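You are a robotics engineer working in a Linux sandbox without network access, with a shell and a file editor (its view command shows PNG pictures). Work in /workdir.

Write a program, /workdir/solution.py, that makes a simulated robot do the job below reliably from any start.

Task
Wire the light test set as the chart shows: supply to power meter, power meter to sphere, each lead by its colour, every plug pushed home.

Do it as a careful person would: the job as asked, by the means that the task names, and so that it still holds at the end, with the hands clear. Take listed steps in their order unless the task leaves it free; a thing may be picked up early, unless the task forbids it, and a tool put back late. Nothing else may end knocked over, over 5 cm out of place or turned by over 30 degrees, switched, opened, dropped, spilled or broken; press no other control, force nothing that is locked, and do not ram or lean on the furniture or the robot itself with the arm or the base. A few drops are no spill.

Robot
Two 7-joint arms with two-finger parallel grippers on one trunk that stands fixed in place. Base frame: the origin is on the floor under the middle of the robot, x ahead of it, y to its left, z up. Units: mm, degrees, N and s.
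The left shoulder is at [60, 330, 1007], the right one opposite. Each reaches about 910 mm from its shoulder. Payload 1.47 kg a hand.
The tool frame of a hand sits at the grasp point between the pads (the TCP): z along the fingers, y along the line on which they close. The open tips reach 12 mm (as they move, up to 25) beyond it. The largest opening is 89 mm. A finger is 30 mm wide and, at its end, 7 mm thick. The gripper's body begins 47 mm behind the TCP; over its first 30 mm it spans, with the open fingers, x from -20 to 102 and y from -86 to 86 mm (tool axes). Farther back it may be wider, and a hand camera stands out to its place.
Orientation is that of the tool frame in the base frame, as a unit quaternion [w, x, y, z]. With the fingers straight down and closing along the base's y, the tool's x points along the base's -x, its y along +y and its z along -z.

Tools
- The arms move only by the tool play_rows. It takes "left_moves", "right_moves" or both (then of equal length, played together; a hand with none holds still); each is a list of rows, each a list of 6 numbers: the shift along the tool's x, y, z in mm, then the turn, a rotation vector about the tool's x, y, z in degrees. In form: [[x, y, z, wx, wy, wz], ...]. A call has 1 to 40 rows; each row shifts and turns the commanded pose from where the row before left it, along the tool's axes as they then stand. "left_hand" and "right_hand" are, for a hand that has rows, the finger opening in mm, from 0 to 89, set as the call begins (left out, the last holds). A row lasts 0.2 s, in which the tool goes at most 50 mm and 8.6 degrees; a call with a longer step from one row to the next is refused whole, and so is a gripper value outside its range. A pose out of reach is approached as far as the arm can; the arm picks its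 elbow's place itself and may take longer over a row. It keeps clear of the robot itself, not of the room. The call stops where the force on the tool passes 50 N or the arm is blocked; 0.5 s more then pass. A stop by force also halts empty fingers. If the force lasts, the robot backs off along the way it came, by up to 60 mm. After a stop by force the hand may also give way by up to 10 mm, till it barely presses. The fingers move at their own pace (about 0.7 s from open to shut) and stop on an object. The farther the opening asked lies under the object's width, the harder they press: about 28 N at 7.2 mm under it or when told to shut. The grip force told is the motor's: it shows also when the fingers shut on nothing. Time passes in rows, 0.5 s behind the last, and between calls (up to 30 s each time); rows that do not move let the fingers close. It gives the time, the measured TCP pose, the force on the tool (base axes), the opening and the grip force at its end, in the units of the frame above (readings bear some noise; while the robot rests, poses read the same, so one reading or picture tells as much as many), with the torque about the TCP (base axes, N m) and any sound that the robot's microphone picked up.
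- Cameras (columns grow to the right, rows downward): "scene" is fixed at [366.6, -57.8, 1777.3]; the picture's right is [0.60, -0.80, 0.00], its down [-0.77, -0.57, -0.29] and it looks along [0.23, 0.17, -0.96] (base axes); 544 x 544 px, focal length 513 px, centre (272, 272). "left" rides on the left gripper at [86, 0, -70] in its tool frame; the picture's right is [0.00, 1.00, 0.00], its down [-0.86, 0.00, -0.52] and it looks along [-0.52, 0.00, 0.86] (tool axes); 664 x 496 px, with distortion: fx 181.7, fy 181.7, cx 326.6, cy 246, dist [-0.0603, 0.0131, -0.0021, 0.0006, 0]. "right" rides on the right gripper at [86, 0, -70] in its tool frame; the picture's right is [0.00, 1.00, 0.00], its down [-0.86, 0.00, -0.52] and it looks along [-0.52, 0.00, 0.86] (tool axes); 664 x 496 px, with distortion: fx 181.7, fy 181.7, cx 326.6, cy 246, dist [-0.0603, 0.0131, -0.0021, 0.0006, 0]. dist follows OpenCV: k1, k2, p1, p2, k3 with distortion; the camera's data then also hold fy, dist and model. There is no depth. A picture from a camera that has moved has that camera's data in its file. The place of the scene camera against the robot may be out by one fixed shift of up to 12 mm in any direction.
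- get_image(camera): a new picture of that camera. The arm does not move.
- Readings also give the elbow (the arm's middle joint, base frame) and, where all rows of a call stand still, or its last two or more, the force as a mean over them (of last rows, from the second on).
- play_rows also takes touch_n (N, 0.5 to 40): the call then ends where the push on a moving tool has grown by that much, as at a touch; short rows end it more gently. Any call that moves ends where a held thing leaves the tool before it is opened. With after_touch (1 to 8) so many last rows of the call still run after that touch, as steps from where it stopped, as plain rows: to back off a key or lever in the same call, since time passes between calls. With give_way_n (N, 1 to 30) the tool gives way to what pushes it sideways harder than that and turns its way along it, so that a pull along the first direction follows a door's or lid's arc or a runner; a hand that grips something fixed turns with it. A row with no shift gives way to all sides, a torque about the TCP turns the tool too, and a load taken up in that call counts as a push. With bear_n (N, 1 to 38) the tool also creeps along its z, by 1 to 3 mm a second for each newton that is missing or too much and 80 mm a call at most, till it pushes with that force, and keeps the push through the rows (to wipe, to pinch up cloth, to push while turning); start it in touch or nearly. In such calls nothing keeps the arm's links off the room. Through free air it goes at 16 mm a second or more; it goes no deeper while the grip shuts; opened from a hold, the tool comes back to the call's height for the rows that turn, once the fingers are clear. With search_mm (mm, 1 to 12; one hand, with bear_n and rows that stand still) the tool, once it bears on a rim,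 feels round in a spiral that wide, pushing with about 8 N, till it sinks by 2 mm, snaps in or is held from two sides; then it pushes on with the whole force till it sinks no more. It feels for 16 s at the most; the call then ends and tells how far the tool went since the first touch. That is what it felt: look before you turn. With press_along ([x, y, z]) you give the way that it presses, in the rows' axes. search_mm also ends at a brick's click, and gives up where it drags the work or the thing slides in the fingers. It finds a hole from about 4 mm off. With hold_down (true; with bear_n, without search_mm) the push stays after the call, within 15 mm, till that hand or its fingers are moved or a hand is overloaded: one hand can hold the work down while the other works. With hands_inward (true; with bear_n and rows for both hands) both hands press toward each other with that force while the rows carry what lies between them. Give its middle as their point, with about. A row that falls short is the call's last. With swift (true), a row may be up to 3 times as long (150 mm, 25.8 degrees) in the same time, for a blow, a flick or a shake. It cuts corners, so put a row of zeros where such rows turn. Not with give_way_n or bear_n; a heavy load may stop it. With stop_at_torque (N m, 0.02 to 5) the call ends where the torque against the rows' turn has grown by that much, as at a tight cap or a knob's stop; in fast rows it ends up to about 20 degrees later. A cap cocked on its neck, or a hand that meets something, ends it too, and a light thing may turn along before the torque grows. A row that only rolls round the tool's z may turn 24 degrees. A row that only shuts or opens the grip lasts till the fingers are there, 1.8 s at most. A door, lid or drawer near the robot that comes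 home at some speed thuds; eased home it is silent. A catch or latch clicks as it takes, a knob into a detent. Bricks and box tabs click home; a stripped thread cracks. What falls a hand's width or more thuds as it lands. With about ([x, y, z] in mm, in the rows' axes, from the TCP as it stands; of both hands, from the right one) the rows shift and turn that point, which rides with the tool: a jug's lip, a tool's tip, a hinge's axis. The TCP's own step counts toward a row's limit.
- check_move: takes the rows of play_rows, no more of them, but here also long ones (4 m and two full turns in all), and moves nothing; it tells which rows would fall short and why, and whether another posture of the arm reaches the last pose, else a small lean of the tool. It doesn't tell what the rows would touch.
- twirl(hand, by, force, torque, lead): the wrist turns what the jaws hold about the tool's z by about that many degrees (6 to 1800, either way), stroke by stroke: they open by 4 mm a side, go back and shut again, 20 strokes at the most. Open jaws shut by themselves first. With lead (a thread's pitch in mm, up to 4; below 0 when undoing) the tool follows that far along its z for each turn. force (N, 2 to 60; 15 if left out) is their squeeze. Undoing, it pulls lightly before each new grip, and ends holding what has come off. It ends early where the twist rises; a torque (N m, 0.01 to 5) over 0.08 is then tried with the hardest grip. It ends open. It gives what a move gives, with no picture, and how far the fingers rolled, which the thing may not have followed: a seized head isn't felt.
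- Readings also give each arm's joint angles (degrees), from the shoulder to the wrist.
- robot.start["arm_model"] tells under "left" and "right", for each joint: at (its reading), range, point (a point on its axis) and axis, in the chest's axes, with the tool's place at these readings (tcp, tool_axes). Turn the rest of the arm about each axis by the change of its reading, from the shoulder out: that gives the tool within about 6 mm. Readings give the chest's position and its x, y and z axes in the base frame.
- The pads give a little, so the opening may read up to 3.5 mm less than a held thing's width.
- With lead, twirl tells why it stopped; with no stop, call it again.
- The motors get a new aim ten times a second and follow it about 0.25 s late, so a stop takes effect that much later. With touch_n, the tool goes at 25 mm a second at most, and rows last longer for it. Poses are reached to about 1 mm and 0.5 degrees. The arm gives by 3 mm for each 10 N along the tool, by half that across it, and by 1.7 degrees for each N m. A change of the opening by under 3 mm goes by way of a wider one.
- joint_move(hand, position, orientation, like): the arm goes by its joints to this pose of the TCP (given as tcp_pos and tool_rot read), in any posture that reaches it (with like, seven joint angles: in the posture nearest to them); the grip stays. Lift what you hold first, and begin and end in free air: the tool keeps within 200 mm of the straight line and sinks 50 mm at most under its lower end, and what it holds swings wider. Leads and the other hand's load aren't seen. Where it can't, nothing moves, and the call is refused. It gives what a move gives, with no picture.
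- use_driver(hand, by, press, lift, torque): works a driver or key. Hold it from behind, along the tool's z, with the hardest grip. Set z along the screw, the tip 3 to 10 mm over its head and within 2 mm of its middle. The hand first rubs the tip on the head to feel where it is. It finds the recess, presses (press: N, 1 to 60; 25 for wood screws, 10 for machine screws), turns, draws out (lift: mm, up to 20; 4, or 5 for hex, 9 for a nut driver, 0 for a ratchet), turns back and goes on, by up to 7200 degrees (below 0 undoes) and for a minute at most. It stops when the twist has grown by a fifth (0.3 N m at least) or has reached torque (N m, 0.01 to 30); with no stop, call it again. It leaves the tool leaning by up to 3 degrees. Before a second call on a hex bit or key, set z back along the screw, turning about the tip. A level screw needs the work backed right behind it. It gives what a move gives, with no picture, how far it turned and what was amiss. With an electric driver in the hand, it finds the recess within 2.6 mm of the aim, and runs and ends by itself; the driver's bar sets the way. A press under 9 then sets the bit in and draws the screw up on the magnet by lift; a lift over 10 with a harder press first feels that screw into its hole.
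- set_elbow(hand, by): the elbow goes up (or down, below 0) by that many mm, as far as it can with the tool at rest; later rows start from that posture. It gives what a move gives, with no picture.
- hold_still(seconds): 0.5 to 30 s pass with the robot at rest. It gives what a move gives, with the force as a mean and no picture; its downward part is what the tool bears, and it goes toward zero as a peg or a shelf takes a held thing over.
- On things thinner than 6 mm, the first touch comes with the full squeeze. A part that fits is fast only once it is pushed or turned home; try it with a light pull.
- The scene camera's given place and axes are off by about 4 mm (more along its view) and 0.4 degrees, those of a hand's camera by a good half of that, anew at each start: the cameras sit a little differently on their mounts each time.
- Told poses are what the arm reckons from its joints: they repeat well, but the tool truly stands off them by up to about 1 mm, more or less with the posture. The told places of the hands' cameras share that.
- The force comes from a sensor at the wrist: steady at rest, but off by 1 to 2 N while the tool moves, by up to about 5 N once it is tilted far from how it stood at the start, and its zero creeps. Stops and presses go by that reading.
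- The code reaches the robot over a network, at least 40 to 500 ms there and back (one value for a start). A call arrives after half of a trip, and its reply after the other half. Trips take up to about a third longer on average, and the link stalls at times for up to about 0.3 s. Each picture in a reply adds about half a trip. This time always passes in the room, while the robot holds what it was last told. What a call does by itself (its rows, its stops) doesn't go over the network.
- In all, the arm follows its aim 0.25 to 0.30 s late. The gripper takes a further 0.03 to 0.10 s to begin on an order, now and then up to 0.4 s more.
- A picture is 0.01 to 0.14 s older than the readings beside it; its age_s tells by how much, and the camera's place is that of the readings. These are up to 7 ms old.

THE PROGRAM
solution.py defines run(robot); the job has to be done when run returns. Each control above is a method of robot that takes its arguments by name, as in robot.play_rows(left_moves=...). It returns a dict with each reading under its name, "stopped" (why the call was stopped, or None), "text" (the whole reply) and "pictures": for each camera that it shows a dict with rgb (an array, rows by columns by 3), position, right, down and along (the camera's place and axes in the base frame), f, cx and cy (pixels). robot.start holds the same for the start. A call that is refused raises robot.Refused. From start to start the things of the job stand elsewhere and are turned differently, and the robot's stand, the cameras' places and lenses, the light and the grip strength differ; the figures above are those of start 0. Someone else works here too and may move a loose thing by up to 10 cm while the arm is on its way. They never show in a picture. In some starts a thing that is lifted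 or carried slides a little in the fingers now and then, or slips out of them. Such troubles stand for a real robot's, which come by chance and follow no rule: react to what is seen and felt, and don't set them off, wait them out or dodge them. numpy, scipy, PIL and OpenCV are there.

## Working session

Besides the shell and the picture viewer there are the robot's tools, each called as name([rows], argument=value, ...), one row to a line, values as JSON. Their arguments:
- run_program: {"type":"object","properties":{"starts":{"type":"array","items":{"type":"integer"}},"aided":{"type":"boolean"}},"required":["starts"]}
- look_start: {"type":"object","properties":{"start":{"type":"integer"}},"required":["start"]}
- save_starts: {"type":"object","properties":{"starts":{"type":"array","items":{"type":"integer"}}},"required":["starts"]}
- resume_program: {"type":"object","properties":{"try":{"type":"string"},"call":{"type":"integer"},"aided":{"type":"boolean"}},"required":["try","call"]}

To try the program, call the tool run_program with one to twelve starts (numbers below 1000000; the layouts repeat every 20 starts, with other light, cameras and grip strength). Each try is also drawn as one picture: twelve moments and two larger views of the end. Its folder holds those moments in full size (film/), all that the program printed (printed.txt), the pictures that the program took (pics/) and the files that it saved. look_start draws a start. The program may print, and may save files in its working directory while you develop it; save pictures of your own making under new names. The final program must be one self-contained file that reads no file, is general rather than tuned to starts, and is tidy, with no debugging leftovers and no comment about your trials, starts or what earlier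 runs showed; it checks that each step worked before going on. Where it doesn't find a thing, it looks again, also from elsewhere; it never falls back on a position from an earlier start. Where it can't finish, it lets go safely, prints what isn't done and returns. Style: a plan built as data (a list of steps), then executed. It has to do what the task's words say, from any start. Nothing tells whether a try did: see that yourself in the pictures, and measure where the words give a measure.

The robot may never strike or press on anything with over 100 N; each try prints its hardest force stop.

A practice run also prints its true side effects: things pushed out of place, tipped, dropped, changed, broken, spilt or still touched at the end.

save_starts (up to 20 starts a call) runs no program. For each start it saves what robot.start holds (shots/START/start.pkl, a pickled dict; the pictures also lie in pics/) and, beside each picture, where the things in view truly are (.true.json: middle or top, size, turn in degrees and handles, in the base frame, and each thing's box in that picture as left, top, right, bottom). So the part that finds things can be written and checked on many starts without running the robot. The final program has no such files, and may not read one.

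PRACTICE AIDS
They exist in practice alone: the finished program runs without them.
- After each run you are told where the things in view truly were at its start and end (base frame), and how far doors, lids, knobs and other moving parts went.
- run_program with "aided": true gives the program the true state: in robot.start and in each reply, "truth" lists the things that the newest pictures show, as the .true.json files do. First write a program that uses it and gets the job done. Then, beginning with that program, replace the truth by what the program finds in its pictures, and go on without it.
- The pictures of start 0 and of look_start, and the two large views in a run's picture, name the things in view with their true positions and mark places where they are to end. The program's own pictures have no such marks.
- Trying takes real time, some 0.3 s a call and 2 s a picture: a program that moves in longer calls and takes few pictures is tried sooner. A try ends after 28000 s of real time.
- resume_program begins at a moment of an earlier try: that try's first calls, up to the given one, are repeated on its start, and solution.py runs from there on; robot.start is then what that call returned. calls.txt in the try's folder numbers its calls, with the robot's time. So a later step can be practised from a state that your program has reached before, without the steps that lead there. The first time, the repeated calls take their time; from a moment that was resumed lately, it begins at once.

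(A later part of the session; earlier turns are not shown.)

```bash
cd /workdir/dev && cat p2_vision.py
```

```text
# ---------------------------------------------------------------------- vision

FINGER_ROW = 8    # the fingers begin at least this many rows under a picture's centre


@lru_cache(maxsize=None)
def lens_rays(shape, fx, fy, cx, cy, dist):
    """The direction of each pixel in the camera's axes."""
    rows, cols = np.indices(shape, dtype=float)
    seen_x, seen_y = (cols - cx) / fx, (rows - cy) / fy
    x, y = seen_x, seen_y
    for _ in range(25):
        bent_x, bent_y = distort(x, y, dist)
        x, y = x + 0.6 * (seen_x - bent_x), y + 0.6 * (seen_y - bent_y)
    return unit(np.dstack([x, y, np.ones(shape)]))


def distort(x, y, dist):
    k1, k2, p1, p2, k3 = dist
    r2 = x * x + y * y
    gain = 1 + r2 * (k1 + r2 * (k2 + r2 * k3))
    return (x * gain + 2 * p1 * x * y + p2 * (r2 + 2 * x * x),
            y * gain + p1 * (r2 + 2 * y * y) + 2 * p2 * x * y)


class View:
    """A hand camera's picture together with the place it was taken from."""

    def __init__(self, picture, mount_error=0.0):
        self.rgb = np.asarray(picture["rgb"], np.float32)
        self.origin = np.asarray(picture["position"], float) + mount_error
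        self.axes = np.array([picture["right"], picture["down"], picture["along"]], float)
        self.lens = (picture["f"], picture.get("fy", picture["f"]), picture["cx"] - 0.5, picture["cy"] - 0.5)
        self.dist = tuple(float(k) for k in picture.get("dist", [0] * 5))
        self.grey = self.rgb.mean(axis=2)
        self.usable = np.indices(self.grey.shape)[0] < self.lens[3] + FINGER_ROW

    @cached_property
    def rays(self):
        return lens_rays(self.grey.shape, *self.lens, self.dist) @ self.axes

    def keep_to_bench(self, panel, bench):
        """Leave out the pixels that look past the bench in front of the panel."""
        fall = np.maximum(-self.rays[..., 2:], 1e-3)
        self.usable &= panel.gap(self.origin + self.rays * (self.origin[2] - bench) / fall) > 4.0

    def project(self, points):
        local = (points - self.origin) @ self.axes.T
        depth = np.maximum(local[..., 2], 1e-3)
        x, y = distort(np.clip(local[..., 0] / depth, -4, 4), np.clip(local[..., 1] / depth, -4, 4), self.dist)
        fx, fy, cx, cy = self.lens
        return np.stack([cx + fx * x, cy + fy * y], axis=-1)

    def sample(self, image, points):
        """The image's values where these points (rows by columns by 3) show; 0 outside it."""
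        pixels = self.project(points).astype(np.float32)
        return cv2.remap(image.astype(np.float32), pixels[..., 0], pixels[..., 1], cv2.INTER_LINEAR)

    def colours_at(self, points):
        return self.sample(self.rgb, points) + 10.0

    @cached_property
    def chroma(self):
        rgb = cv2.GaussianBlur(self.rgb, (0, 0), 0.6) + 10.0
        return np.log(rgb[..., ::2] / rgb[..., 1:2])

    @cached_property
    def mat(self):
        """Pixels that show the bench's green mat."""
        red, blue = self.chroma[..., 0], self.chroma[..., 1]
        return (red < -0.2) & (blue < -0.1) & (blue > -0.55) & self.usable

    @cached_property
    def shares(self):
        """For each lead's colour, how much of each pixel it fills, judged against the mat nearby."""
        weight = ndimage.binary_erosion(self.mat, iterations=2).astype(np.float32)
        spread = [cv2.GaussianBlur(np.dstack([self.chroma * weight[..., None], weight]), (0, 0), sigma)
                  for sigma in (6, 30)]
        total = spread[0] + 0.02 * spread[1] + 1e-6 * np.array([-1.0, -0.27, 1.0])
        ground = total[..., :2] / total[..., 2:]
        red, blue = self.chroma[..., 0], self.chroma[..., 1]
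        cores = {"red": (red > 0.3) & (blue > -0.5), "yellow": (red > -0.35) & (blue < -0.5), "blue": blue > 0.17}
        # A bright colour's blurred rim passes through grey.
        rims = ndimage.binary_dilation(cores["red"] | cores["yellow"] | cores["blue"], iterations=3)
        cores["black"] = (red > -0.35) & ~rims
        nearest = np.argmin([cv2.distanceTransform((~core).astype(np.uint8), cv2.DIST_L2, 3)
                             for core in cores.values()], axis=0)
        shares = {}
        for k, colour in enumerate(cores):
            way = np.array(CHROMA[colour]) - ground
            along = ((self.chroma - ground) * way).sum(axis=2) / (way * way).sum(axis=2)
            shares[colour] = np.clip(along, 0, 1) * (nearest == k) * self.usable
        return shares

    def others(self, colour):
        """How much of each pixel the other leads fill."""
        return sum(share for other, share in self.shares.items() if other != colour)


def sheet(centre, right, down, half_width, half_height, step):
    """A grid of points on a plane, laid out like a picture."""
    cols, rows = (np.arange(-round(half / step), round(half / step) + 1) * step for half in (half_width, half_height))
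    return centre + cols[None, :, None] * right + rows[:, None, None] * down


def ring_pattern(reach, step):
    """A socket as it looks from the front: dark hole, grey ring, light panel."""
    half = round(reach / step)
    radius = np.hypot(*np.mgrid[-half:half + 1, -half:half + 1]) * step
    edge = lambda at: np.clip((radius - at) / max(step, 1.5) + 0.5, 0, 1)
    return (0.6 * edge(HOLE_RADIUS) + 0.4 * edge(RING_RADIUS)).astype(np.float32)


def disc(size):
    return cv2.getStructuringElement(cv2.MORPH_ELLIPSE, (size, size))


def match(image, pattern):
    """The likeness of the image to the pattern round each pixel, from -1 to 1."""
    rows, cols = (size // 2 for size in pattern.shape)
    likeness = cv2.matchTemplate(image, pattern, cv2.TM_CCOEFF_NORMED)
    return np.pad(likeness, ((rows, rows), (cols, cols)), constant_values=-1)


def best_place(points, likeness):
    index = np.unravel_index(np.argmax(likeness), likeness.shape)
    return points[index], float(likeness[index])


@dataclass
class Panel:
    """The instruments' common front: the first socket's place and the way the plugs go in."""
    first: np.ndarray
    yaw: float

    @property
    def inward(self):
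        return heading(self.yaw)

    @property
    def right(self):
        return heading(self.yaw - 90)

    def socket(self, name):
        return self.first + SOCKET_ROW[name] * self.right

    def gap(self, points):
        """How far the points lie in front of the panel."""
        return (self.first - points) @ self.inward


def find_mount_error(view, position, frame, width):
    """How far the camera truly sits from its told place, judged by the open fingertips; None if unclear."""
    step, lines, misses = 0.2, [], []
    for side in (-1, 1):
        box = (np.array(OPEN_FINGER) + [0, width / 2, 0]) * [1, side, 1]
        tip = position + frame @ [box[1, 0] - 4.0, box[0, 1], box[1, 2]]
        ahead = unit(np.cross(frame[:, 1], tip - view.origin))
        rays = (sheet(tip, frame[:, 1], ahead, 12, 10, step) - view.origin) @ frame
        ends = (box - (view.origin - position) @ frame) / rays[..., None, :]
        beside = ends.min(axis=2).max(axis=2) > ends.max(axis=2).min(axis=2)
        points = sheet(tip, frame[:, 1], ahead, 24, 22, step)
        tone = np.log(view.colours_at(points)[..., 1])
        place, likeness = best_place(points, match(tone, cv2.GaussianBlur(beside.astype(np.float32), (0, 0), 3)))
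        if likeness < 0.8:
            return None
        sight = unit(place - view.origin)
        lines.append(np.eye(3) - np.outer(sight, sight))
        misses.append(lines[-1] @ (tip - view.origin))
    return np.linalg.solve(sum(lines), sum(misses))


def find_hole(view, panel, socket):
    """The socket's hole as it shows between the fingers; None if it does not."""
    points = sheet(panel.socket(socket), panel.right, -UP, 11, 12, 0.2)
    place, likeness = best_place(points, match(view.sample(view.grey, points), ring_pattern(5, 0.2)))
    return place if likeness > 0.7 else None


def spot_sockets(view):
    """Points on the lines of sight to the sockets, by name, and a first guess of the panel."""
    step, right = 2.0, heading(-90)
    pattern = ring_pattern(14, step)
    shifts = [round(offset / step) for offset in SOCKET_ROW.values()]
    best, first = 0.0, None
    for distance in 120 * 1.015 ** np.arange(105):
        points = sheet(view.origin + [distance, 0, -200], right, -UP, 760, 130, step)
        likeness = ndimage.maximum_filter(match(view.sample(view.grey, points), pattern), 5).clip(0) ** 2
        width = likeness.shape[1] - shifts[-1]
        place, score = best_place(points, sum(likeness[:, shift:shift + width] for shift in shifts))
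        if score > best:
            best, first = score, place
    sights = {}
    if first is not None:
        for name, offset in SOCKET_ROW.items():
            points = sheet(first + offset * right, right, -UP, 24, 24, 0.5)
            place, likeness = best_place(points, match(view.sample(view.grey, points), ring_pattern(13, 0.5)))
            if likeness > 0.6:
                sights[name] = place
    return sights, first


def find_panel(views):
    """Fit the row of sockets to what the views show of it; None where they do not agree."""
    sights, guess = [], None
    for view in views:
        found, first = spot_sockets(view)
        if len(found) >= 5:
            sights += [(name, view.origin, unit(place - view.origin)) for name, place in found.items()]
            guess = first
    if len({name for name, _, _ in sights}) < len(SOCKET_ROW):
        return None

    def misses(x):
        panel = Panel(x[:3], x[3])
        return np.concatenate([np.cross(panel.socket(name) - origin, ray) for name, origin, ray in sights])

    fit = optimize.least_squares(misses, [*guess, 0.0], loss="soft_l1", f_scale=2.0)
    return Panel(fit.x[:3], fit.x[3]) if np.sqrt(np.mean(fit.fun ** 2)) < 3.0 else None


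@dataclass
class Rod:
    """A round piece of a lead, reaching from start to end along its axis."""
    centre: np.ndarray
    axis: np.ndarray
    radius: float
    start: float
    end: float

    def cover(self, origin, rays, margin=0.0):
        """How much of each line of sight the rod covers, with a pixel's worth of blur."""
        radius, start, end = self.radius + margin, self.start - margin, self.end + margin
        offset = origin - self.centre
        blur = np.linalg.norm(offset) / 400
        along = rays @ self.axis
        across = rays - along[..., None] * self.axis
        across2 = np.maximum((across * across).sum(axis=-1), 1e-6)
        aside = offset - (offset @ self.axis) * self.axis
        nearest = -(across @ aside) / across2
        miss = np.linalg.norm(aside + nearest[..., None] * across, axis=-1)
        chord = np.abs(along) * np.sqrt(np.maximum(radius ** 2 - miss ** 2, 0) / across2)
        at = offset @ self.axis + nearest * along
        inside = np.minimum(radius - miss, np.minimum(at + chord - start, end - at + chord) * np.sqrt(across2))
        return 0.5 + 0.5 * np.tanh(0.5 * inside / blur)


def cover(rods, origin, rays, margin=0.0):
    return np.max([rod.cover(origin, rays, margin) for rod in rods], axis=0)


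@dataclass
class Plug:
    """A level plug: its colour, the middle of its body, the way its pin points, and how well it matched."""
    colour: str
    centre: np.ndarray
    yaw: float
    misfit: float = 0.0

    @property
    def axis(self):
        return heading(self.yaw)

    @property
    def shell(self):
        """The coloured parts: body and sleeve."""
        return [Rod(self.centre, self.axis, PLUG_RADIUS + 0.2, -BODY_END, BODY_END),
                Rod(self.centre, self.axis, SLEEVE_RADIUS, SLEEVE_END, 0.0)]

    @property
    def pin(self):
        return Rod(self.centre, self.axis, CABLE_RADIUS, BODY_END, PIN_END)

    @property
    def tail(self):
        """The cable's first stretch."""
        return Rod(self.centre, self.axis, CABLE_RADIUS, SLEEVE_END - 20.0, SLEEVE_END)

    def masked(self, view, points):
        """How much of what the view shows at these points is this plug."""
        rays = unit(points - view.origin)
        own = view.sample(view.shares[self.colour], points)
        own *= cover([*self.shell, self.tail], view.origin, rays, 2.5) > 0.5
        return np.maximum(own, self.pin.cover(view.origin, rays, 2.0) > 0.5)


class Stretch(Plug):
    """A short stretch of bare cable, held like a plug; its axis points to the plug's end of the lead."""

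    def masked(self, view, points):
        rod = Rod(self.centre, self.axis, CABLE_RADIUS, -60.0, 60.0)
        own = view.sample(view.shares[self.colour], points)
        return own * (rod.cover(view.origin, unit(points - view.origin), 8.0) > 0.5)


def fit_plug(view, guess):
    """Move a plug's outline onto the pixels of its colour, passing over those that other leads hide."""
    sight = guess.centre - view.origin
    near = view.usable & (view.rays @ unit(sight) > np.cos(np.arctan(38 / np.linalg.norm(sight))))
    hidden = ndimage.binary_dilation(view.others(guess.colour) > 0.3)[near]
    rays, target = view.rays[near], np.clip((view.shares[guess.colour][near] - 0.2) / 0.5, 0, 1)
    placed = lambda x: Plug(guess.colour, np.array([x[0], x[1], guess.centre[2]]), wrap(x[2]))
    x = [*guess.centre[:2], guess.yaw]
    for _ in range(2):
        plug = placed(x)
        shell = cover(plug.shell, view.origin, rays) > 0.5
        ends = cover([plug.pin, plug.tail], view.origin, rays, 1.5) > 0.5
        used = (cover(plug.shell, view.origin, rays, 5.0) > 0.5) & (shell | ~ends) & ~hidden
        if (used & shell).sum() < 20:
            return replace(guess, misfit=np.inf)
        fit = optimize.least_squares(lambda p: cover(placed(p).shell, view.origin, rays[used]) - target[used], x,
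                                     x_scale=[1, 1, 4], diff_step=1e-4, max_nfev=15)
        x = fit.x
    plug = placed(x)
    shell = cover(plug.shell, view.origin, rays)
    shown = max(shell[used].sum(), 1.0)
    return replace(plug, misfit=float(np.sum(fit.fun ** 2) / shown + 0.15 * (1 - shown / max(shell.sum(), 1.0))))


def trace_cable(view, plug, length):
    """The cable from the plug's rear end on, as stretches 6 mm apart, as far as it can be followed."""
    scent = cv2.GaussianBlur(view.shares[plug.colour] + 0.5 * view.others(plug.colour), (0, 0), 1.0)
    point, yaw, path = plug.centre + SLEEVE_END * plug.axis - 3.0 * UP, plug.yaw, []
    turns = np.arange(-27.0, 28.0, 3.0)
    for _ in range(round(length / 6.0)):
        fan = point - np.arange(4.0, 15.0, 2.0)[:, None, None] * np.array([heading(yaw + turn) for turn in turns])
        strength = view.sample(scent, fan).mean(axis=0) - 0.002 * np.abs(turns)
        if strength.max() < 0.2:
            break
        yaw += turns[np.argmax(strength)]
        point = point - 6.0 * heading(yaw)
        path.append(Stretch(plug.colour, point, yaw))
    return path


def find_plugs(view, colour, bench, seated):
    """The loose plugs of one colour that the view shows from steeply above, best match first."""
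    foot = np.array([*view.origin[:2], bench + PLUG_RADIUS])
    points = sheet(foot, heading(-90), heading(180), 330, 330, 1.0)
    steep = np.linalg.norm(points - foot, axis=2) < 1.3 * (view.origin[2] - foot[2])
    free = np.zeros(points.shape[:2], np.uint8)
    mat = np.argwhere(ndimage.binary_opening(view.sample(view.mat, points) > 0.5, iterations=4))
    if len(mat) > 2:
        cv2.fillConvexPoly(free, cv2.convexHull(mat[:, ::-1].astype(np.int32)), 1)
    for plug in seated:
        if plug.colour == colour:
            free[cover(plug.shell, view.origin, unit(points - view.origin), 3.0) > 0.5] = 0
    own = (view.sample(view.shares[colour], points) > 0.45) * free
    across = (view.sample(view.others(colour), points) > 0.3) * cv2.dilate(own, disc(11))
    plugs = []
    for solid in (own, own | across):
        labels, count = ndimage.label(cv2.morphologyEx(solid, cv2.MORPH_OPEN, disc(9)))
        for label in range(1, count + 1):
            blob = labels == label
            if not 130 < own[blob].sum() < 2500 or steep[blob].mean() < 0.5:
                continue
            middle, long_way = points[blob].mean(axis=0), np.linalg.eigh(np.cov(points[blob][:, :2].T))[1][:, 1]
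            if any(np.linalg.norm(middle - plug.centre) < 12 and plug.misfit < 0.1 for plug in plugs):
                continue
            yaw = np.degrees(np.arctan2(long_way[1], long_way[0]))
            both_ways = [fit_plug(view, Plug(colour, middle, yaw + turn)) for turn in (0, 180)]
            plugs.append(min(both_ways, key=lambda p: p.misfit - 0.03 * len(trace_cable(view, p, 30.0))))
    return distinct(plug for plug in plugs if plug.misfit < 0.28)


def distinct(plugs):
    """The best match of each plug that was seen more than once, best first."""
    kept = []
    for plug in sorted(plugs, key=lambda p: p.misfit):
        if all(np.linalg.norm(plug.centre - other.centre) > 13 for other in kept):
            kept.append(plug)
    return kept


def in_the_way(views, points, thing):
    """How many of the points hold something other than this plug or stretch, by all views that show them."""
    taken, shown = np.ones(points.shape[:2], bool), np.zeros(points.shape[:2], bool)
    for view in views:
        usable = view.sample(view.usable, points) > 0.99
        taken &= ~usable | (view.sample(view.others(None), points) - thing.masked(view, points) > 0.4)
        shown |= usable
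    return int((taken & shown).sum())


def colour_of(view, plug, start, end):
    """The lead's colour nearest to that of the plug's top between two places on its axis."""
    middle = plug.centre + (start + end) / 2 * plug.axis + (PLUG_RADIUS - 1.0) * UP
    rgb = np.median(view.colours_at(sheet(middle, heading(plug.yaw - 90), plug.axis, 2, (end - start) / 2, 1.0)),
                    axis=(0, 1))
    return min(CHROMA, key=lambda name: np.linalg.norm(np.log(rgb[::2] / rgb[1]) - CHROMA[name]))


def find_slide(view, plug):
    """How far a held plug's front end shows off its due place, against the panel; None if it does not show."""
    step, front, right = 0.25, plug.centre + BODY_END * plug.axis, heading(plug.yaw - 90)
    ahead = unit(np.cross(right, front - view.origin))
    edge = front + PLUG_RADIUS * (UP @ ahead) * ahead
    window = sheet(edge, right, ahead, 5, 6, step)
    pattern = cover(plug.shell, view.origin, unit(window - view.origin)).astype(np.float32)
    points = sheet(edge, right, ahead, 5.5, 16, step)
    tone = np.log(view.colours_at(points))
    likeness = np.max([np.abs(match(image, pattern))
                       for image in (tone[..., 1], tone[..., 0] - tone[..., 2])], axis=0)
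    likeness[match(tone[..., 1], pattern) == -1] = 0
    place, score = best_place(points, likeness)
    return float((place - edge) @ ahead) if score > 0.7 else None


def shows_plug(view, plug):
    """Whether the view shows a plug of this colour, with its cable, standing out of the panel here."""
    tail = sheet(plug.centre + (SLEEVE_END - 6.0) * plug.axis, heading(plug.yaw - 90), plug.axis, 5, 6, 1.0)
    cable = view.sample(view.shares[plug.colour], tail).max(axis=1)
    return colour_of(view, plug, -12.0, -4.0) == plug.colour and np.median(cable) > 0.45
```

```bash
cd /workdir/dev && cat p3_arms.py
```

```text
# ------------------------------------------------------------------------ arms

STILL = [0.0] * 6
REST_PLACE = (400.0, 400.0, 1000.0)    # of the left hand; the right one mirrors it
REST_JOINTS = [-123.0, 48.0, 128.0, 133.0, -36.0, 82.0, -158.0]    # elbow out, so the wrist can turn
ELBOW_SWING = 50.0


@dataclass
class Pose:
    """A place of the TCP. The fingers point down and lean towards the heading; the camera is behind."""
    position: np.ndarray
    yaw: float = 0.0
    tilt: float = 0.0

    @property
    def frame(self):
        return Rotation.from_euler("yz", [-self.tilt, self.yaw], degrees=True).as_matrix() * [-1, 1, -1]

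    def moved(self, shift):
        return replace(self, position=self.position + shift)

    def at_height(self, z):
        return self.moved((z - self.position[2]) * UP)

    def steps_to(self, goal, shift, turn):
        """Poses on the straight way to the goal, no more than shift and turn apart."""
        way, yaw, tilt = goal.position - self.position, goal.yaw - self.yaw, goal.tilt - self.tilt
        count = int(max(np.linalg.norm(way) / shift, np.hypot(yaw, tilt) / turn)) + 1
        return [Pose(self.position + part * way, self.yaw + part * yaw, self.tilt + part * tilt)
                for part in np.arange(1, count + 1) / count]


class Arm:
    """One arm with its hand and camera."""

    def __init__(self, robot, side):
        self.robot, self.side = robot, side
        self.outward = 1.0 if side == "left" else -1.0
        self.reply = robot.start
        self.mount_error = np.zeros(3)    # of the camera, in the tool's axes

    def reading(self, name):
        return np.asarray(self.reply[f"{self.side}_{name}"], float)

    @property
    def position(self):
        return self.reading("tcp_pos")

    @property
    def frame(self):
        return Rotation.from_quat(np.roll(self.reading("tool_rot"), -1)).as_matrix()

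    @property
    def pose(self):
        """The measured pose, its heading counted the way the wrist has turned."""
        frame = self.frame
        yaw = np.degrees(np.arctan2(-frame[0, 1], frame[1, 1]))
        middle = 100.0 * self.outward
        return Pose(self.position, middle + wrap(yaw - middle), np.degrees(np.arctan2(-frame[2, 0], -frame[2, 2])))

    @property
    def width(self):
        return float(self.reading("gripper_width"))

    def rows_through(self, route, shift, turn):
        rows, last, frame = [], self.pose, self.frame
        askew = Rotation.from_matrix(frame.T @ last.frame).as_rotvec(degrees=True)
        if np.linalg.norm(askew) > 1.0:
            count = int(np.linalg.norm(askew) / turn) + 1
            rows, frame = [[0, 0, 0, *askew / count]] * count, last.frame
        for goal in route:
            for pose in last.steps_to(goal, shift, turn):
                rows.append([*frame.T @ (pose.position - last.position),
                             *Rotation.from_matrix(frame.T @ pose.frame).as_rotvec(degrees=True)])
                last, frame = pose, pose.frame
        return rows

    def as_moves(self, rows):
        return {f"{self.side}_moves": [[float(value) for value in row] for row in rows]}

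    def play(self, rows, opening=None, **options):
        """Play any number of rows; tells why the arm stopped, if it did."""
        if opening is not None:
            options[f"{self.side}_hand"] = float(opening)
        for start in range(0, len(rows), 40):
            self.reply = self.robot.play_rows(**self.as_moves(rows[start:start + 40]), **options)
            if self.reply["stopped"]:
                break
        return self.reply["stopped"]

    def reaches(self, route):
        rows = self.rows_through(route, 300.0, 60.0)
        return "every row is in reach" in self.robot.check_move(**self.as_moves(rows))["text"]

    def go(self, *route, opening=None, pace=40.0, within=2.5):
        """Move through free air, and close up on the last pose until it is met."""
        for _ in range(2):
            stopped = self.play(self.rows_through(route, pace, 7.0) + [STILL], opening)
            if stopped:
                raise Setback(f"the {self.side} arm was stopped: {stopped}")
            route = route[-1:]
            miss = np.linalg.norm(route[0].position - self.position)
            if miss < within:
                return
        if miss > 3.0:
            raise Setback(f"the {self.side} arm stays {miss:.0f} mm short of its aim")

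    def shift(self, way, pace=5.0, **options):
        """Shift the aim without turning; fit for use in contact."""
        count = int(np.linalg.norm(way) / pace) + 1
        return self.play([[*self.frame.T @ way / count, 0, 0, 0]] * count, **options)

    def feel(self, way, force=3.0):
        """Creep along the way; tells whether something was met."""
        return bool(self.shift(way, pace=1.5, touch_n=force))

    def press(self, direction, force, **options):
        """Bear on in a direction; tells whether something snapped."""
        self.play([STILL] * 5, bear_n=force, press_along=(self.frame.T @ direction).tolist(), **options)
        return any(line.startswith("heard") and "snap" in line for line in self.reply["text"].splitlines())

    def set_fingers(self, opening):
        self.play([STILL] * 3, opening)

    def look(self):
        picture = self.robot.get_image(camera=self.side)["pictures"][self.side]
        return View(picture, self.frame @ self.mount_error)

    def spread_elbow(self):
        """Swing the elbow outward again where it has crept up or inward."""
        shoulder = np.asarray(self.robot.start["arm_model"][self.side]["point"][0]) + self.reply["chest position"]
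        reach = unit(self.position - 230.0 * self.frame[:, 2] - shoulder)
        up = UP - reach[2] * reach
        elbow = self.reading("elbow") - shoulder
        high, wide = elbow @ unit(up), elbow @ np.cross(unit(up), reach) * self.outward
        swing = np.degrees(np.arctan2(wide, high))
        if swing < 3.0:
            pose = self.pose
            self.rest()
            self.go(pose)
        elif swing < ELBOW_SWING - 12.0:
            drop = (np.hypot(high, wide) * np.cos(np.radians(ELBOW_SWING)) - high) * np.linalg.norm(up)
            self.reply = self.robot.set_elbow(hand=self.side, by=float(drop))

    def rest(self):
        """Go to the resting place at the side, and take the resting posture there."""
        place = Pose(np.array(REST_PLACE) * [1, self.outward, 1])
        self.play(self.rows_through([place], 40.0, 7.0))
        if np.abs(self.reading("joint angles") - REST_JOINTS).max() > 25:
            self.reply = self.robot.joint_move(
                hand=self.side, position=place.position.tolist(), like=REST_JOINTS,
                orientation=np.roll(Rotation.from_matrix(place.frame).as_quat(), 1).tolist())
        self.go(place)
```

```bash
cd /workdir/dev && cat p4_job.py
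```

```text
# ---------------------------------------------------------------------- grasps

CARRY = 60.0        # a plug is carried this far over the bench, above all cables
LOOKOUT = 160.0     # the TCP's height over the bench between plugs
STANDOFF = 50.0     # from the pin's tip to the socket, while lining up
FEW = 10            # so many points of a grasp's room may seem taken by noise

# Points on the outside of the gripper, its camera and the wrist, in the tool's axes.
HAND_OUTLINE = np.array([(x, y * side, z) for side in (-1, 0, 1) for x, y, z in (
    (-15, 22, 25), (15, 22, 25), (-18, 45, -25), (18, 45, -25), (-20, 58, -50), (20, 58, -50),
    (-38, 50, -80), (38, 50, -80), (-62, 35, -85), (-62, 35, -120), (-45, 45, -160), (45, 45, -160),
    (-45, 45, -220), (45, 45, -220), (102, 22, -52), (115, 22, -80), (100, 22, -100))], float)


@dataclass
class Grasp:
    """A way to hold a plug, or a stretch of its cable, from above."""
    opening: float
    tilt: float
    along: float = -5.0             # the pads' middle on the plug's axis
    clearance: float = 1.2          # the fingertips' height over the bench
    turn: float = 0.0               # the hand's heading less the plug's
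    radius: float = PLUG_RADIUS     # of what is held

    def pose(self, plug):
        """Where the hand is when it holds a plug at this place."""
        tilt = np.radians(self.tilt)
        depth = FINGER_END + (self.clearance - self.radius + FINGER_HALF_WIDTH * np.sin(tilt)) / np.cos(tilt)
        pose = Pose(plug.centre + self.along * plug.axis, plug.yaw + self.turn, self.tilt)
        return pose.moved(-depth * pose.frame[:, 2])

    def room(self, plug):
        """Points of the room that the fingers need, and that a plug's pin needs to be lifted."""
        along, aside, high = np.meshgrid(np.arange(-28.0, 35.0, 1.5), np.arange(-24.0, 25.0, 1.5),
                                         np.arange(2.0, 45.0, 3.0))
        fingers = (np.abs(along - self.along) < FINGER_HALF_WIDTH + 1.5) \
            & (np.abs(aside) < self.opening / 2 + FINGER_THICKNESS + 0.06 * high) \
            & ((high > 10.0) | (self.clearance < 2 * CABLE_RADIUS))
        pin = (along > 0) & (np.abs(aside) < PLUG_RADIUS) & (high > 13.0) & (self.radius == PLUG_RADIUS)
        local = np.stack([along, aside, high - self.radius], axis=-1)[fingers | pin]
        return (plug.centre + local @ [plug.axis, heading(plug.yaw + 90), UP])[None]


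# Holds firm enough to push a plug home, best first.
FIRM_GRASPS = [Grasp(opening, tilt) for tilt in (10.0, 15.0) for opening in (26.0, 21.0)]
# Holds that pass over cables on the bench, good for laying a plug down elsewhere.
LIGHT_GRASPS = [Grasp(opening, tilt, clearance=4.8) for tilt in (4.0, 12.0) for opening in (26.0, 21.0)]
# A hold on the cable, for towing a plug out from under others.
CABLE_GRASP = Grasp(17.0, 2.0, along=0.0, clearance=0.5, radius=CABLE_RADIUS)


# --------------------------------------------------------------------- the job

TRIES = 8           # for each plug
PUSH = 18.0         # N, as are the next two
HARD_PUSH = 26.0
FIRM_PULL = 13.0    # draws a plug that has not snapped in, but not one that has
MOST_SLIDE = 3.0    # a plug that sits farther off in the fingers is taken anew


class Job:
    """What is known of the test set, and the steps that wire it."""

    def __init__(self, robot):
        self.robot = robot
        self.arms = [Arm(robot, "left"), Arm(robot, "right")]
        self.arm = self.arms[0]    # the one at work; the other rests
        self.panel = None
        self.bench = None          # its height
        self.bench_felt = False
        self.wired = set()         # sockets
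        self.last_seen = {}        # colour: where its loose plugs were
        self.setbacks = Counter()  # by socket
        self.socket = None         # the one being worked for
        self.grasp = None          # how something is being held

    # Getting about

    def use(self, arm):
        if arm is not self.arm:
            self.arm.rest()
            self.arm = arm

    def arms_for(self, y):
        """Both arms, the better one for work at this place across the bench first."""
        return sorted(self.arms, key=lambda arm: -y * arm.outward - 140.0 * (arm is self.arm))

    def is_clear(self, route):
        """Whether the hand keeps off the instruments all along the route."""
        poses = route[:1] + [pose for a, b in zip(route, route[1:]) for pose in a.steps_to(b, 20.0, 10.0)]
        points = np.concatenate([pose.position + HAND_OUTLINE @ pose.frame.T for pose in poses])
        sphere = (self.panel.socket("sphere N") + self.panel.socket("sphere L")) / 2
        sphere = sphere + SPHERE_DEPTH * self.panel.inward + (SPHERE_HEIGHT - SOCKET_HEIGHT) * UP
        off_cases = np.maximum(self.panel.gap(points), points[:, 2] - self.bench - CASE_HEIGHT)
        return min(off_cases.min(), np.linalg.norm(points - sphere, axis=1).min() - SPHERE_RADIUS) > 4.0

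    def lookout(self, pose):
        """A high pose near this one, from which the hand can go anywhere."""
        back = max(0.0, 60.0 + 60.0 * min(abs(pose.yaw) / 90.0, 1.0) - self.panel.gap(pose.position))
        return pose.at_height(self.bench + LOOKOUT).moved(-back * self.panel.inward)

    def in_socket(self, socket, gap=BODY_END - PIN_END):
        """The socket's plug in line with it, with this gap before the pin; pushed home if none is given."""
        centre = self.panel.socket(socket) - (gap + PIN_END) * self.panel.inward
        return Plug(SOCKET_COLOUR[socket], centre, self.panel.yaw)

    def look_down(self, y, gap, height=LOOKOUT, tilt=5.0):
        """A view of the bench with the TCP at this place across it and this far from the panel."""
        self.use(self.arms_for(y)[0])
        place = self.panel.first + (self.panel.first[1] - y) * self.panel.right - gap * self.panel.inward
        self.arm.go(Pose(place, self.panel.yaw, tilt).at_height(self.bench + height), opening=26.0)
        self.arm.spread_elbow()
        view = self.arm.look()
        view.keep_to_bench(self.panel, self.bench)
        return view

    def look_at(self, place):
        """A close view from as straight above the place as the instruments allow."""
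        return self.look_down(place[1], max(self.panel.gap(place) - 75.0, 42.0), height=115.0, tilt=2.0)

    # Finding things

    def get_ready(self):
        """Put both arms at rest and sight each camera in on its own fingertips."""
        for arm in sorted(self.arms, key=lambda arm: -arm.position[1] * arm.outward):
            arm.rest()
            arm.set_fingers(89.0)
            for shift in ([-50, 40 * arm.outward, -60], [80, -120 * arm.outward, 0], [-30, 80 * arm.outward, 60]):
                error = find_mount_error(arm.look(), arm.position, arm.frame, arm.width)
                if error is not None:
                    arm.mount_error = arm.frame.T @ error
                    break
                arm.go(arm.pose.moved(np.array(shift, float)))

    def find_sockets(self):
        for x, y, z in ((470, 150, 950), (430, 100, 920), (450, 240, 980)):
            views = []
            for arm in self.arms[::-1]:
                arm.go(Pose(np.array([x, y * arm.outward, z], float), 0.0, 30.0), opening=89.0)
                views.append(arm.look())
                arm.rest()
            self.panel = find_panel(views)
            if self.panel is not None:
                self.bench = self.panel.first[2] - SOCKET_HEIGHT
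                return
        raise Setback("the row of sockets is not to be seen")

    def loose_plugs(self, view, colour):
        return find_plugs(view, colour, self.bench, [self.in_socket(socket, -12.0) for socket in SOCKET_ROW
                                                     if socket in self.wired])

    def locate(self, empty):
        """The loose plugs for these sockets, and the views taken; looks along the bench if need be."""
        wanted = Counter(SOCKET_COLOUR[socket] for socket in empty)
        y = np.mean([self.last_seen.get(SOCKET_COLOUR[socket], self.panel.socket(socket))[1] for socket in empty])
        found, views = {colour: [] for colour in wanted}, []
        for aside, gap in product((0, -110, 110, -300, 300), (60, 170)):
            count = sum(len(plugs) for plugs in found.values())
            if count == len(empty) or (count and len(views) >= 2):
                break
            views.append(self.look_down(np.clip(y + aside, -480, 480), gap))
            for colour in wanted:
                found[colour] = distinct(found[colour] + self.loose_plugs(views[-1], colour))[:wanted[colour]]
        for colour, plugs in found.items():
            if plugs:
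                self.last_seen[colour] = np.mean([plug.centre for plug in plugs], axis=0)
        return [plug for plugs in found.values() for plug in plugs], views

    def look_again(self, plug):
        """The plug as a close view shows it, and that view."""
        view = self.look_at(plug.centre)
        seen = [other for other in self.loose_plugs(view, plug.colour) + [fit_plug(view, plug)]
                if np.linalg.norm(other.centre - plug.centre) < 20]
        best = min(seen, key=lambda other: other.misfit, default=None)
        if best is None or best.misfit > 0.45:
            raise Setback(f"the {plug.colour} plug is no longer where it was seen")
        return (best if best.misfit < plug.misfit + 0.08 else plug), view

    # Choosing what to do

    def pair_up(self, plugs, empty):
        """Each plug with its socket, so that no lead crosses itself."""
        for colour in CHROMA:
            sockets = [socket for socket in empty if SOCKET_COLOUR[socket] == colour]
            ends = sorted((plug for plug in plugs if plug.colour == colour), key=lambda plug: -plug.centre[1])
            if len(ends) == 1:
                sockets.sort(key=lambda socket: np.linalg.norm(self.panel.socket(socket) - ends[0].centre))
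            yield from zip(ends, sockets)

    def drawback(self, plug, socket, plugs, views):
        """How much speaks against doing this plug next."""
        lead = [self.in_socket(other, 150.0).centre for other in SOCKET_ROW if SOCKET_COLOUR[other] == plug.colour]
        bend = self.in_socket(socket, 90.0).centre
        cable = np.concatenate([np.linspace(self.in_socket(socket, 0.0).centre, bend),
                                np.linspace(bend, np.mean(lead, axis=0))])
        others = [other for other in plugs if other is not plug]
        covers = sum(np.linalg.norm((cable - other.centre)[:, :2], axis=1).min() < 30.0 for other in others)
        pulls = sum(np.linalg.norm(self.panel.socket(socket) - other.centre)
                    for other in others if other.colour == plug.colour)
        hemmed_in = in_the_way(views, FIRM_GRASPS[1].room(plug), plug) > FEW
        return 300.0 * hemmed_in + 200.0 * covers + 0.5 * pulls + 100.0 * self.setbacks[socket] - 0.1 * plug.centre[1]

    def approach(self, grasp, plug):
        above = grasp.pose(plug).moved(CARRY * UP)
        return [self.lookout(above), above]

    def carry_route(self, grasp, plug, goal):
        start, end = grasp.pose(plug), grasp.pose(goal)
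        top = self.bench + grasp.radius + (CARRY if grasp.radius == PLUG_RADIUS else 3.0)
        return [start.moved((top - plug.centre[2]) * UP), end.moved((top - goal.centre[2]) * UP), end]

    def first_possible(self, options, beyond=0.0):
        """The first (grasp, plug, goal) that an arm can carry out, with that arm put to work; None if none."""
        routes = []
        for grasp, plug, goal in options:
            route = [*self.approach(grasp, plug), grasp.pose(plug), *self.carry_route(grasp, plug, goal)]
            if self.is_clear(route):
                routes.append(((grasp, plug, goal), route + [route[-1].moved(beyond * goal.axis)]))
        if routes:
            # A wrist turns farther outward than inward, so the heading counts as well as the place.
            taken, left = routes[0][1][2], routes[0][1][-1]
            for arm in self.arms_for((taken.position[1] + left.position[1]) / 2 + np.clip(2 * taken.yaw, -200, 200)):
                for option, route in routes:
                    if all(-70 < pose.yaw * arm.outward < 240 for pose in route):
                        self.use(arm)
                        if arm.reaches(route):
                            return option
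        return None

    def firm_hold(self, plug, views):
        """A hold that brings the plug right into its socket."""
        goal = self.in_socket(self.socket, STANDOFF)
        return self.first_possible([(grasp, plug, goal) for grasp in FIRM_GRASPS
                                    if in_the_way(views, grasp.room(plug), plug) <= FEW], STANDOFF + 26.0)

    def free_places(self, plug, views):
        """Bare spots on the mat for the plug, the handiest for its socket first."""
        wish = self.in_socket(self.socket, 100.0).centre
        wish[2] = plug.centre[2]
        points = sheet((wish + plug.centre) / 2, self.panel.right, self.panel.inward, 300, 200, 2.0)
        bare = np.max([view.sample(view.mat, points) + plug.masked(view, points) for view in views], axis=0) > 0.5
        taken = np.max([view.sample(view.others(plug.colour), points) for view in views], axis=0) > 0.4
        room = ndimage.uniform_filter((bare & ~taken).astype(float), (37, 27))
        gap, moved = self.panel.gap(points), np.linalg.norm(points - plug.centre, axis=2)
        cost = 3000 * (1 - room) + np.linalg.norm(points - wish, axis=2) + 0.5 * moved
        cost[(gap < 80) | (gap > 200) | (moved < 25)] = np.inf
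        for _ in range(3):
            place, _ = best_place(points, -cost)
            cost[np.linalg.norm(points - place, axis=2) < 60] = np.inf
            yield place + 12.0 * UP

    def light_hold(self, plug, views, allowed=FEW):
        """A hold, either way round, that brings the plug to a bare spot with its pin towards the panel."""
        grasps = [grasp for grasp in LIGHT_GRASPS if in_the_way(views, grasp.room(plug), plug) <= allowed]
        places = list(self.free_places(plug, views)) if grasps else []
        return self.first_possible([(replace(grasp, turn=turn), plug, Plug(plug.colour, place, part * plug.yaw))
                                    for part, turn, place, grasp in product((0.0, 0.5), (0, 180, -180), places, grasps)
                                    if abs(plug.yaw + turn) < 240])

    def cable_hold(self, plug, views):
        """A hold on a bare stretch of the cable, and where to pull it so that the plug comes to lie free."""
        views = [*views, self.look_at(plug.centre - 75.0 * plug.axis)]
        path = trace_cable(views[-1], plug, 150.0)
        level = lambda thing, radius: replace(thing, centre=np.array([*thing.centre[:2], self.bench + radius]))
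        spots = [level(spot, PLUG_RADIUS) for spot in path[2:] if 70.0 < self.panel.gap(spot.centre) < 250.0]
        if not spots:
            return None
        spot = min(spots, key=lambda spot: max(in_the_way(views, FIRM_GRASPS[0].room(spot), spot), FEW))
        pull = np.linalg.norm(spot.centre - plug.centre) + 10.0
        grips = [level(replace(grip, yaw=wrap((before.yaw + grip.yaw + after.yaw) / 3)), CABLE_RADIUS)
                 for before, grip, after in zip(path[1::2], path[2::2], path[3::2])]
        grips.sort(key=lambda grip: max(in_the_way(views, CABLE_GRASP.room(grip), grip), FEW))
        return self.first_possible([
            (replace(CABLE_GRASP, turn=turn), grip, replace(grip, centre=grip.centre - pull * grip.axis + 3.0 * UP))
            for grip, turn in product(grips[:3], (0, 180, -180)) if abs(grip.yaw + turn) < 120])

    # Handling a lead

    def take(self, grasp, plug):
        """Feel down to the bench astride the plug, and grip it."""
        arm, pose = self.arm, grasp.pose(plug)
        arm.go(*self.approach(grasp, plug), opening=grasp.opening)
        arm.go(pose.moved(20.0 * UP), pace=20.0, within=1.2)
        if grasp.clearance > 2 * CABLE_RADIUS and self.bench_felt:
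            if arm.feel(pose.position - arm.position) and arm.position[2] > pose.position[2] + 3.0:
                raise Setback("a finger came down on something")
        else:
            touched = arm.feel(pose.position - arm.position - 16.0 * UP)
            rise = arm.position[2] + grasp.clearance - pose.position[2]
            if not touched or rise > (3.0 if self.bench_felt else 10.0):
                raise Setback("the fingers did not come down on the bench")
            self.bench, self.bench_felt = self.bench + rise, True
            self.panel.first[2] = self.bench + SOCKET_HEIGHT
            arm.shift(pose.position + rise * UP - arm.position)
        self.grasp = grasp
        arm.set_fingers(0.0)
        if not 2 * grasp.radius - 2.5 < arm.width < 2 * grasp.radius + 1.5 + 3.0 * (grasp.clearance != 1.2):
            self.let_go()
            raise Setback(f"the fingers shut to {arm.width:.1f} mm, which is not the width they went for")

    def carry(self, plug, goal):
        width = self.arm.width
        self.arm.go(*self.carry_route(self.grasp, plug, goal), pace=20.0)
        if self.arm.width < width / 2:
            raise Setback(f"the {plug.colour} lead has slipped out of the fingers")

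    def let_go(self):
        self.arm.set_fingers(self.grasp.opening)
        self.grasp = None

    def put_down(self):
        """Lay what is held on the bench, away from the panel."""
        arm = self.arm
        if arm.width > CABLE_RADIUS:
            room = 85.0 - self.panel.gap(arm.position)
            if room > 0:
                arm.feel(-room * self.panel.inward, FIRM_PULL)
            lying = self.grasp.pose(Plug("", (self.bench + self.grasp.radius + 1.0) * UP, 0.0))
            arm.feel((lying.position[2] - arm.position[2]) * UP)
        self.let_go()

    def withdraw(self):
        """Draw the empty hand back from the panel and up."""
        pose = self.arm.pose
        if pose.position[2] < self.bench + LOOKOUT - 50.0:
            back = pose.moved(-np.clip(45.0 - self.panel.gap(pose.position), 0.0, 6.0) * self.panel.inward)
            self.arm.go(back, back.moved(45.0 * UP), self.lookout(back), pace=30.0)

    def line_up(self):
        """Check the plug in the fingers; tells the hand's pose that puts its pin on the hole."""
        arm, view = self.arm, self.arm.look()
        due = self.in_socket(self.socket, STANDOFF)
        held = replace(due, centre=due.centre + arm.position - self.grasp.pose(due).position)
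        slide = find_slide(view, held)
        if slide is None or abs(slide) > MOST_SLIDE:
            raise Setback("the plug does not sit right in the fingers")
        if colour_of(view, held, 8.0, 13.0) != held.colour:
            raise Setback(f"the plug in the fingers is not {held.colour}")
        hole = find_hole(view, self.panel, self.socket)
        if hole is None:
            arm.go(self.grasp.pose(self.in_socket(self.socket, STANDOFF / 2)), pace=15.0)
            hole = find_hole(arm.look(), self.panel, self.socket)
        if hole is None:
            raise Setback(f"the hole of {self.socket} is not to be seen")
        aside = (hole - self.panel.socket(self.socket)) @ self.panel.right
        return self.grasp.pose(self.in_socket(self.socket, 0.0)).moved(aside * self.panel.right)

    def push_home(self):
        """Feel the pin into the hole, push until it snaps, try it with a pull, and let go."""
        arm, inward = self.arm, self.panel.inward
        snapped = arm.press(inward, PUSH, search_mm=5.0)
        home = self.grasp.pose(self.in_socket(self.socket)).position
        if not snapped and (home - arm.position) @ inward < 11.0 and arm.width > PLUG_RADIUS:
            snapped = arm.press(inward, HARD_PUSH)
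        seated = arm.position
        if snapped:
            arm.shift(-3.0 * inward, pace=1.0)
            holds = arm.reading("contact_force") @ inward > 2.0
        else:
            holds = arm.feel(-22.0 * inward, FIRM_PULL) and (seated - arm.position) @ inward < 3.0
        if not holds or arm.width < PLUG_RADIUS:
            raise Setback(f"the plug does not hold in {self.socket}")
        self.wired.add(self.socket)
        self.let_go()

    def insert(self):
        self.arm.go(self.line_up().moved(-9.0 * self.panel.inward), pace=15.0, within=0.7)
        self.arm.feel(30.0 * self.panel.inward)
        self.push_home()

    def reseat(self):
        """Grip a plug that was left standing in its socket, and push it home."""
        grasp, plug = FIRM_GRASPS[0], self.in_socket(self.socket, -5.0)
        self.use(self.arms_for(2 * plug.centre[1])[0])
        self.arm.go(*self.approach(grasp, plug), grasp.pose(plug).moved(20.0 * UP), opening=grasp.opening)
        self.arm.feel(grasp.pose(plug).position - self.arm.position)
        self.grasp = grasp
        self.arm.set_fingers(0.0)
        self.push_home()

    def advance(self, empty):
        """Bring one loose plug home, or else to where it can be taken better."""
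        plugs, views = self.locate(empty)
        for self.socket in empty:
            if len(plugs) < len(empty) and shows_plug(views[0], self.in_socket(self.socket, -10.0)):
                return self.reseat()
        if not plugs:
            raise Setback("no loose plug is to be seen")
        plug, self.socket = min(self.pair_up(plugs, empty), key=lambda pair: self.drawback(*pair, plugs, views))
        plug, view = self.look_again(plug)
        views.append(view)
        hold = self.firm_hold(plug, views) if self.setbacks[self.socket] % 3 < 2 else None
        if hold is not None:
            self.take(*hold[:2])
            self.carry(*hold[1:])
            return self.insert()
        self.setbacks[self.socket] += 1
        hold = (self.light_hold(plug, views) or self.cable_hold(plug, views)
                or self.light_hold(plug, views, allowed=np.inf))
        if hold is None:
            raise Setback(f"there is no way to get at the {plug.colour} plug")
        self.take(*hold[:2])
        self.carry(*hold[1:])
        self.put_down()

    def connect(self, sockets):
        """Work until all these sockets hold their plugs."""
        for _ in range(TRIES * len(sockets)):
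            empty = [socket for socket in sockets if socket not in self.wired]
            if not empty:
                return
            try:
                self.advance(empty)
            except (Setback, self.robot.Refused) as setback:
                print(f"{self.socket}: {setback}; trying again.")
                self.setbacks[self.socket] += 1
                if self.grasp is not None:
                    self.put_down()
            self.withdraw()
        if not self.wired.issuperset(sockets):
            raise Setback("the tries are used up")

    def inspect(self):
        """Look at every socket, and wire again any that has lost its plug."""
        for sockets in STAGES[::-1]:
            y = np.mean([self.panel.socket(socket)[1] for socket in sockets])
            unseen = sockets
            for aside in (0.0, 70.0, -70.0):
                if unseen:
                    view = self.look_down(y + aside, 60.0)
                    unseen = [socket for socket in unseen if not shows_plug(view, self.in_socket(socket))]
            self.wired.difference_update(unseen)
            self.connect(sockets)

    def clear_away(self):
        self.arm.rest()


def make_plan():
    """The job as a list of steps: (what it is, action, arguments)."""
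    return [
        ("get the hands ready", Job.get_ready, ()),
        ("find the sockets", Job.find_sockets, ()),
        ("wire the supply to the power meter", Job.connect, (STAGES[0],)),
        ("wire the power meter to the sphere", Job.connect, (STAGES[1],)),
        ("look the wiring over", Job.inspect, ()),
        ("clear the hands", Job.clear_away, ()),
    ]


def run(robot):
    job, plan = Job(robot), make_plan()
    for number, (name, action, arguments) in enumerate(plan):
        try:
            action(job, *arguments)
        except (Setback, robot.Refused) as setback:
            print(f"Stopped: {setback}. Not done: {'; '.join(step[0] for step in plan[number:])}.")
            return
    print("All four leads are wired as the chart shows.")
```

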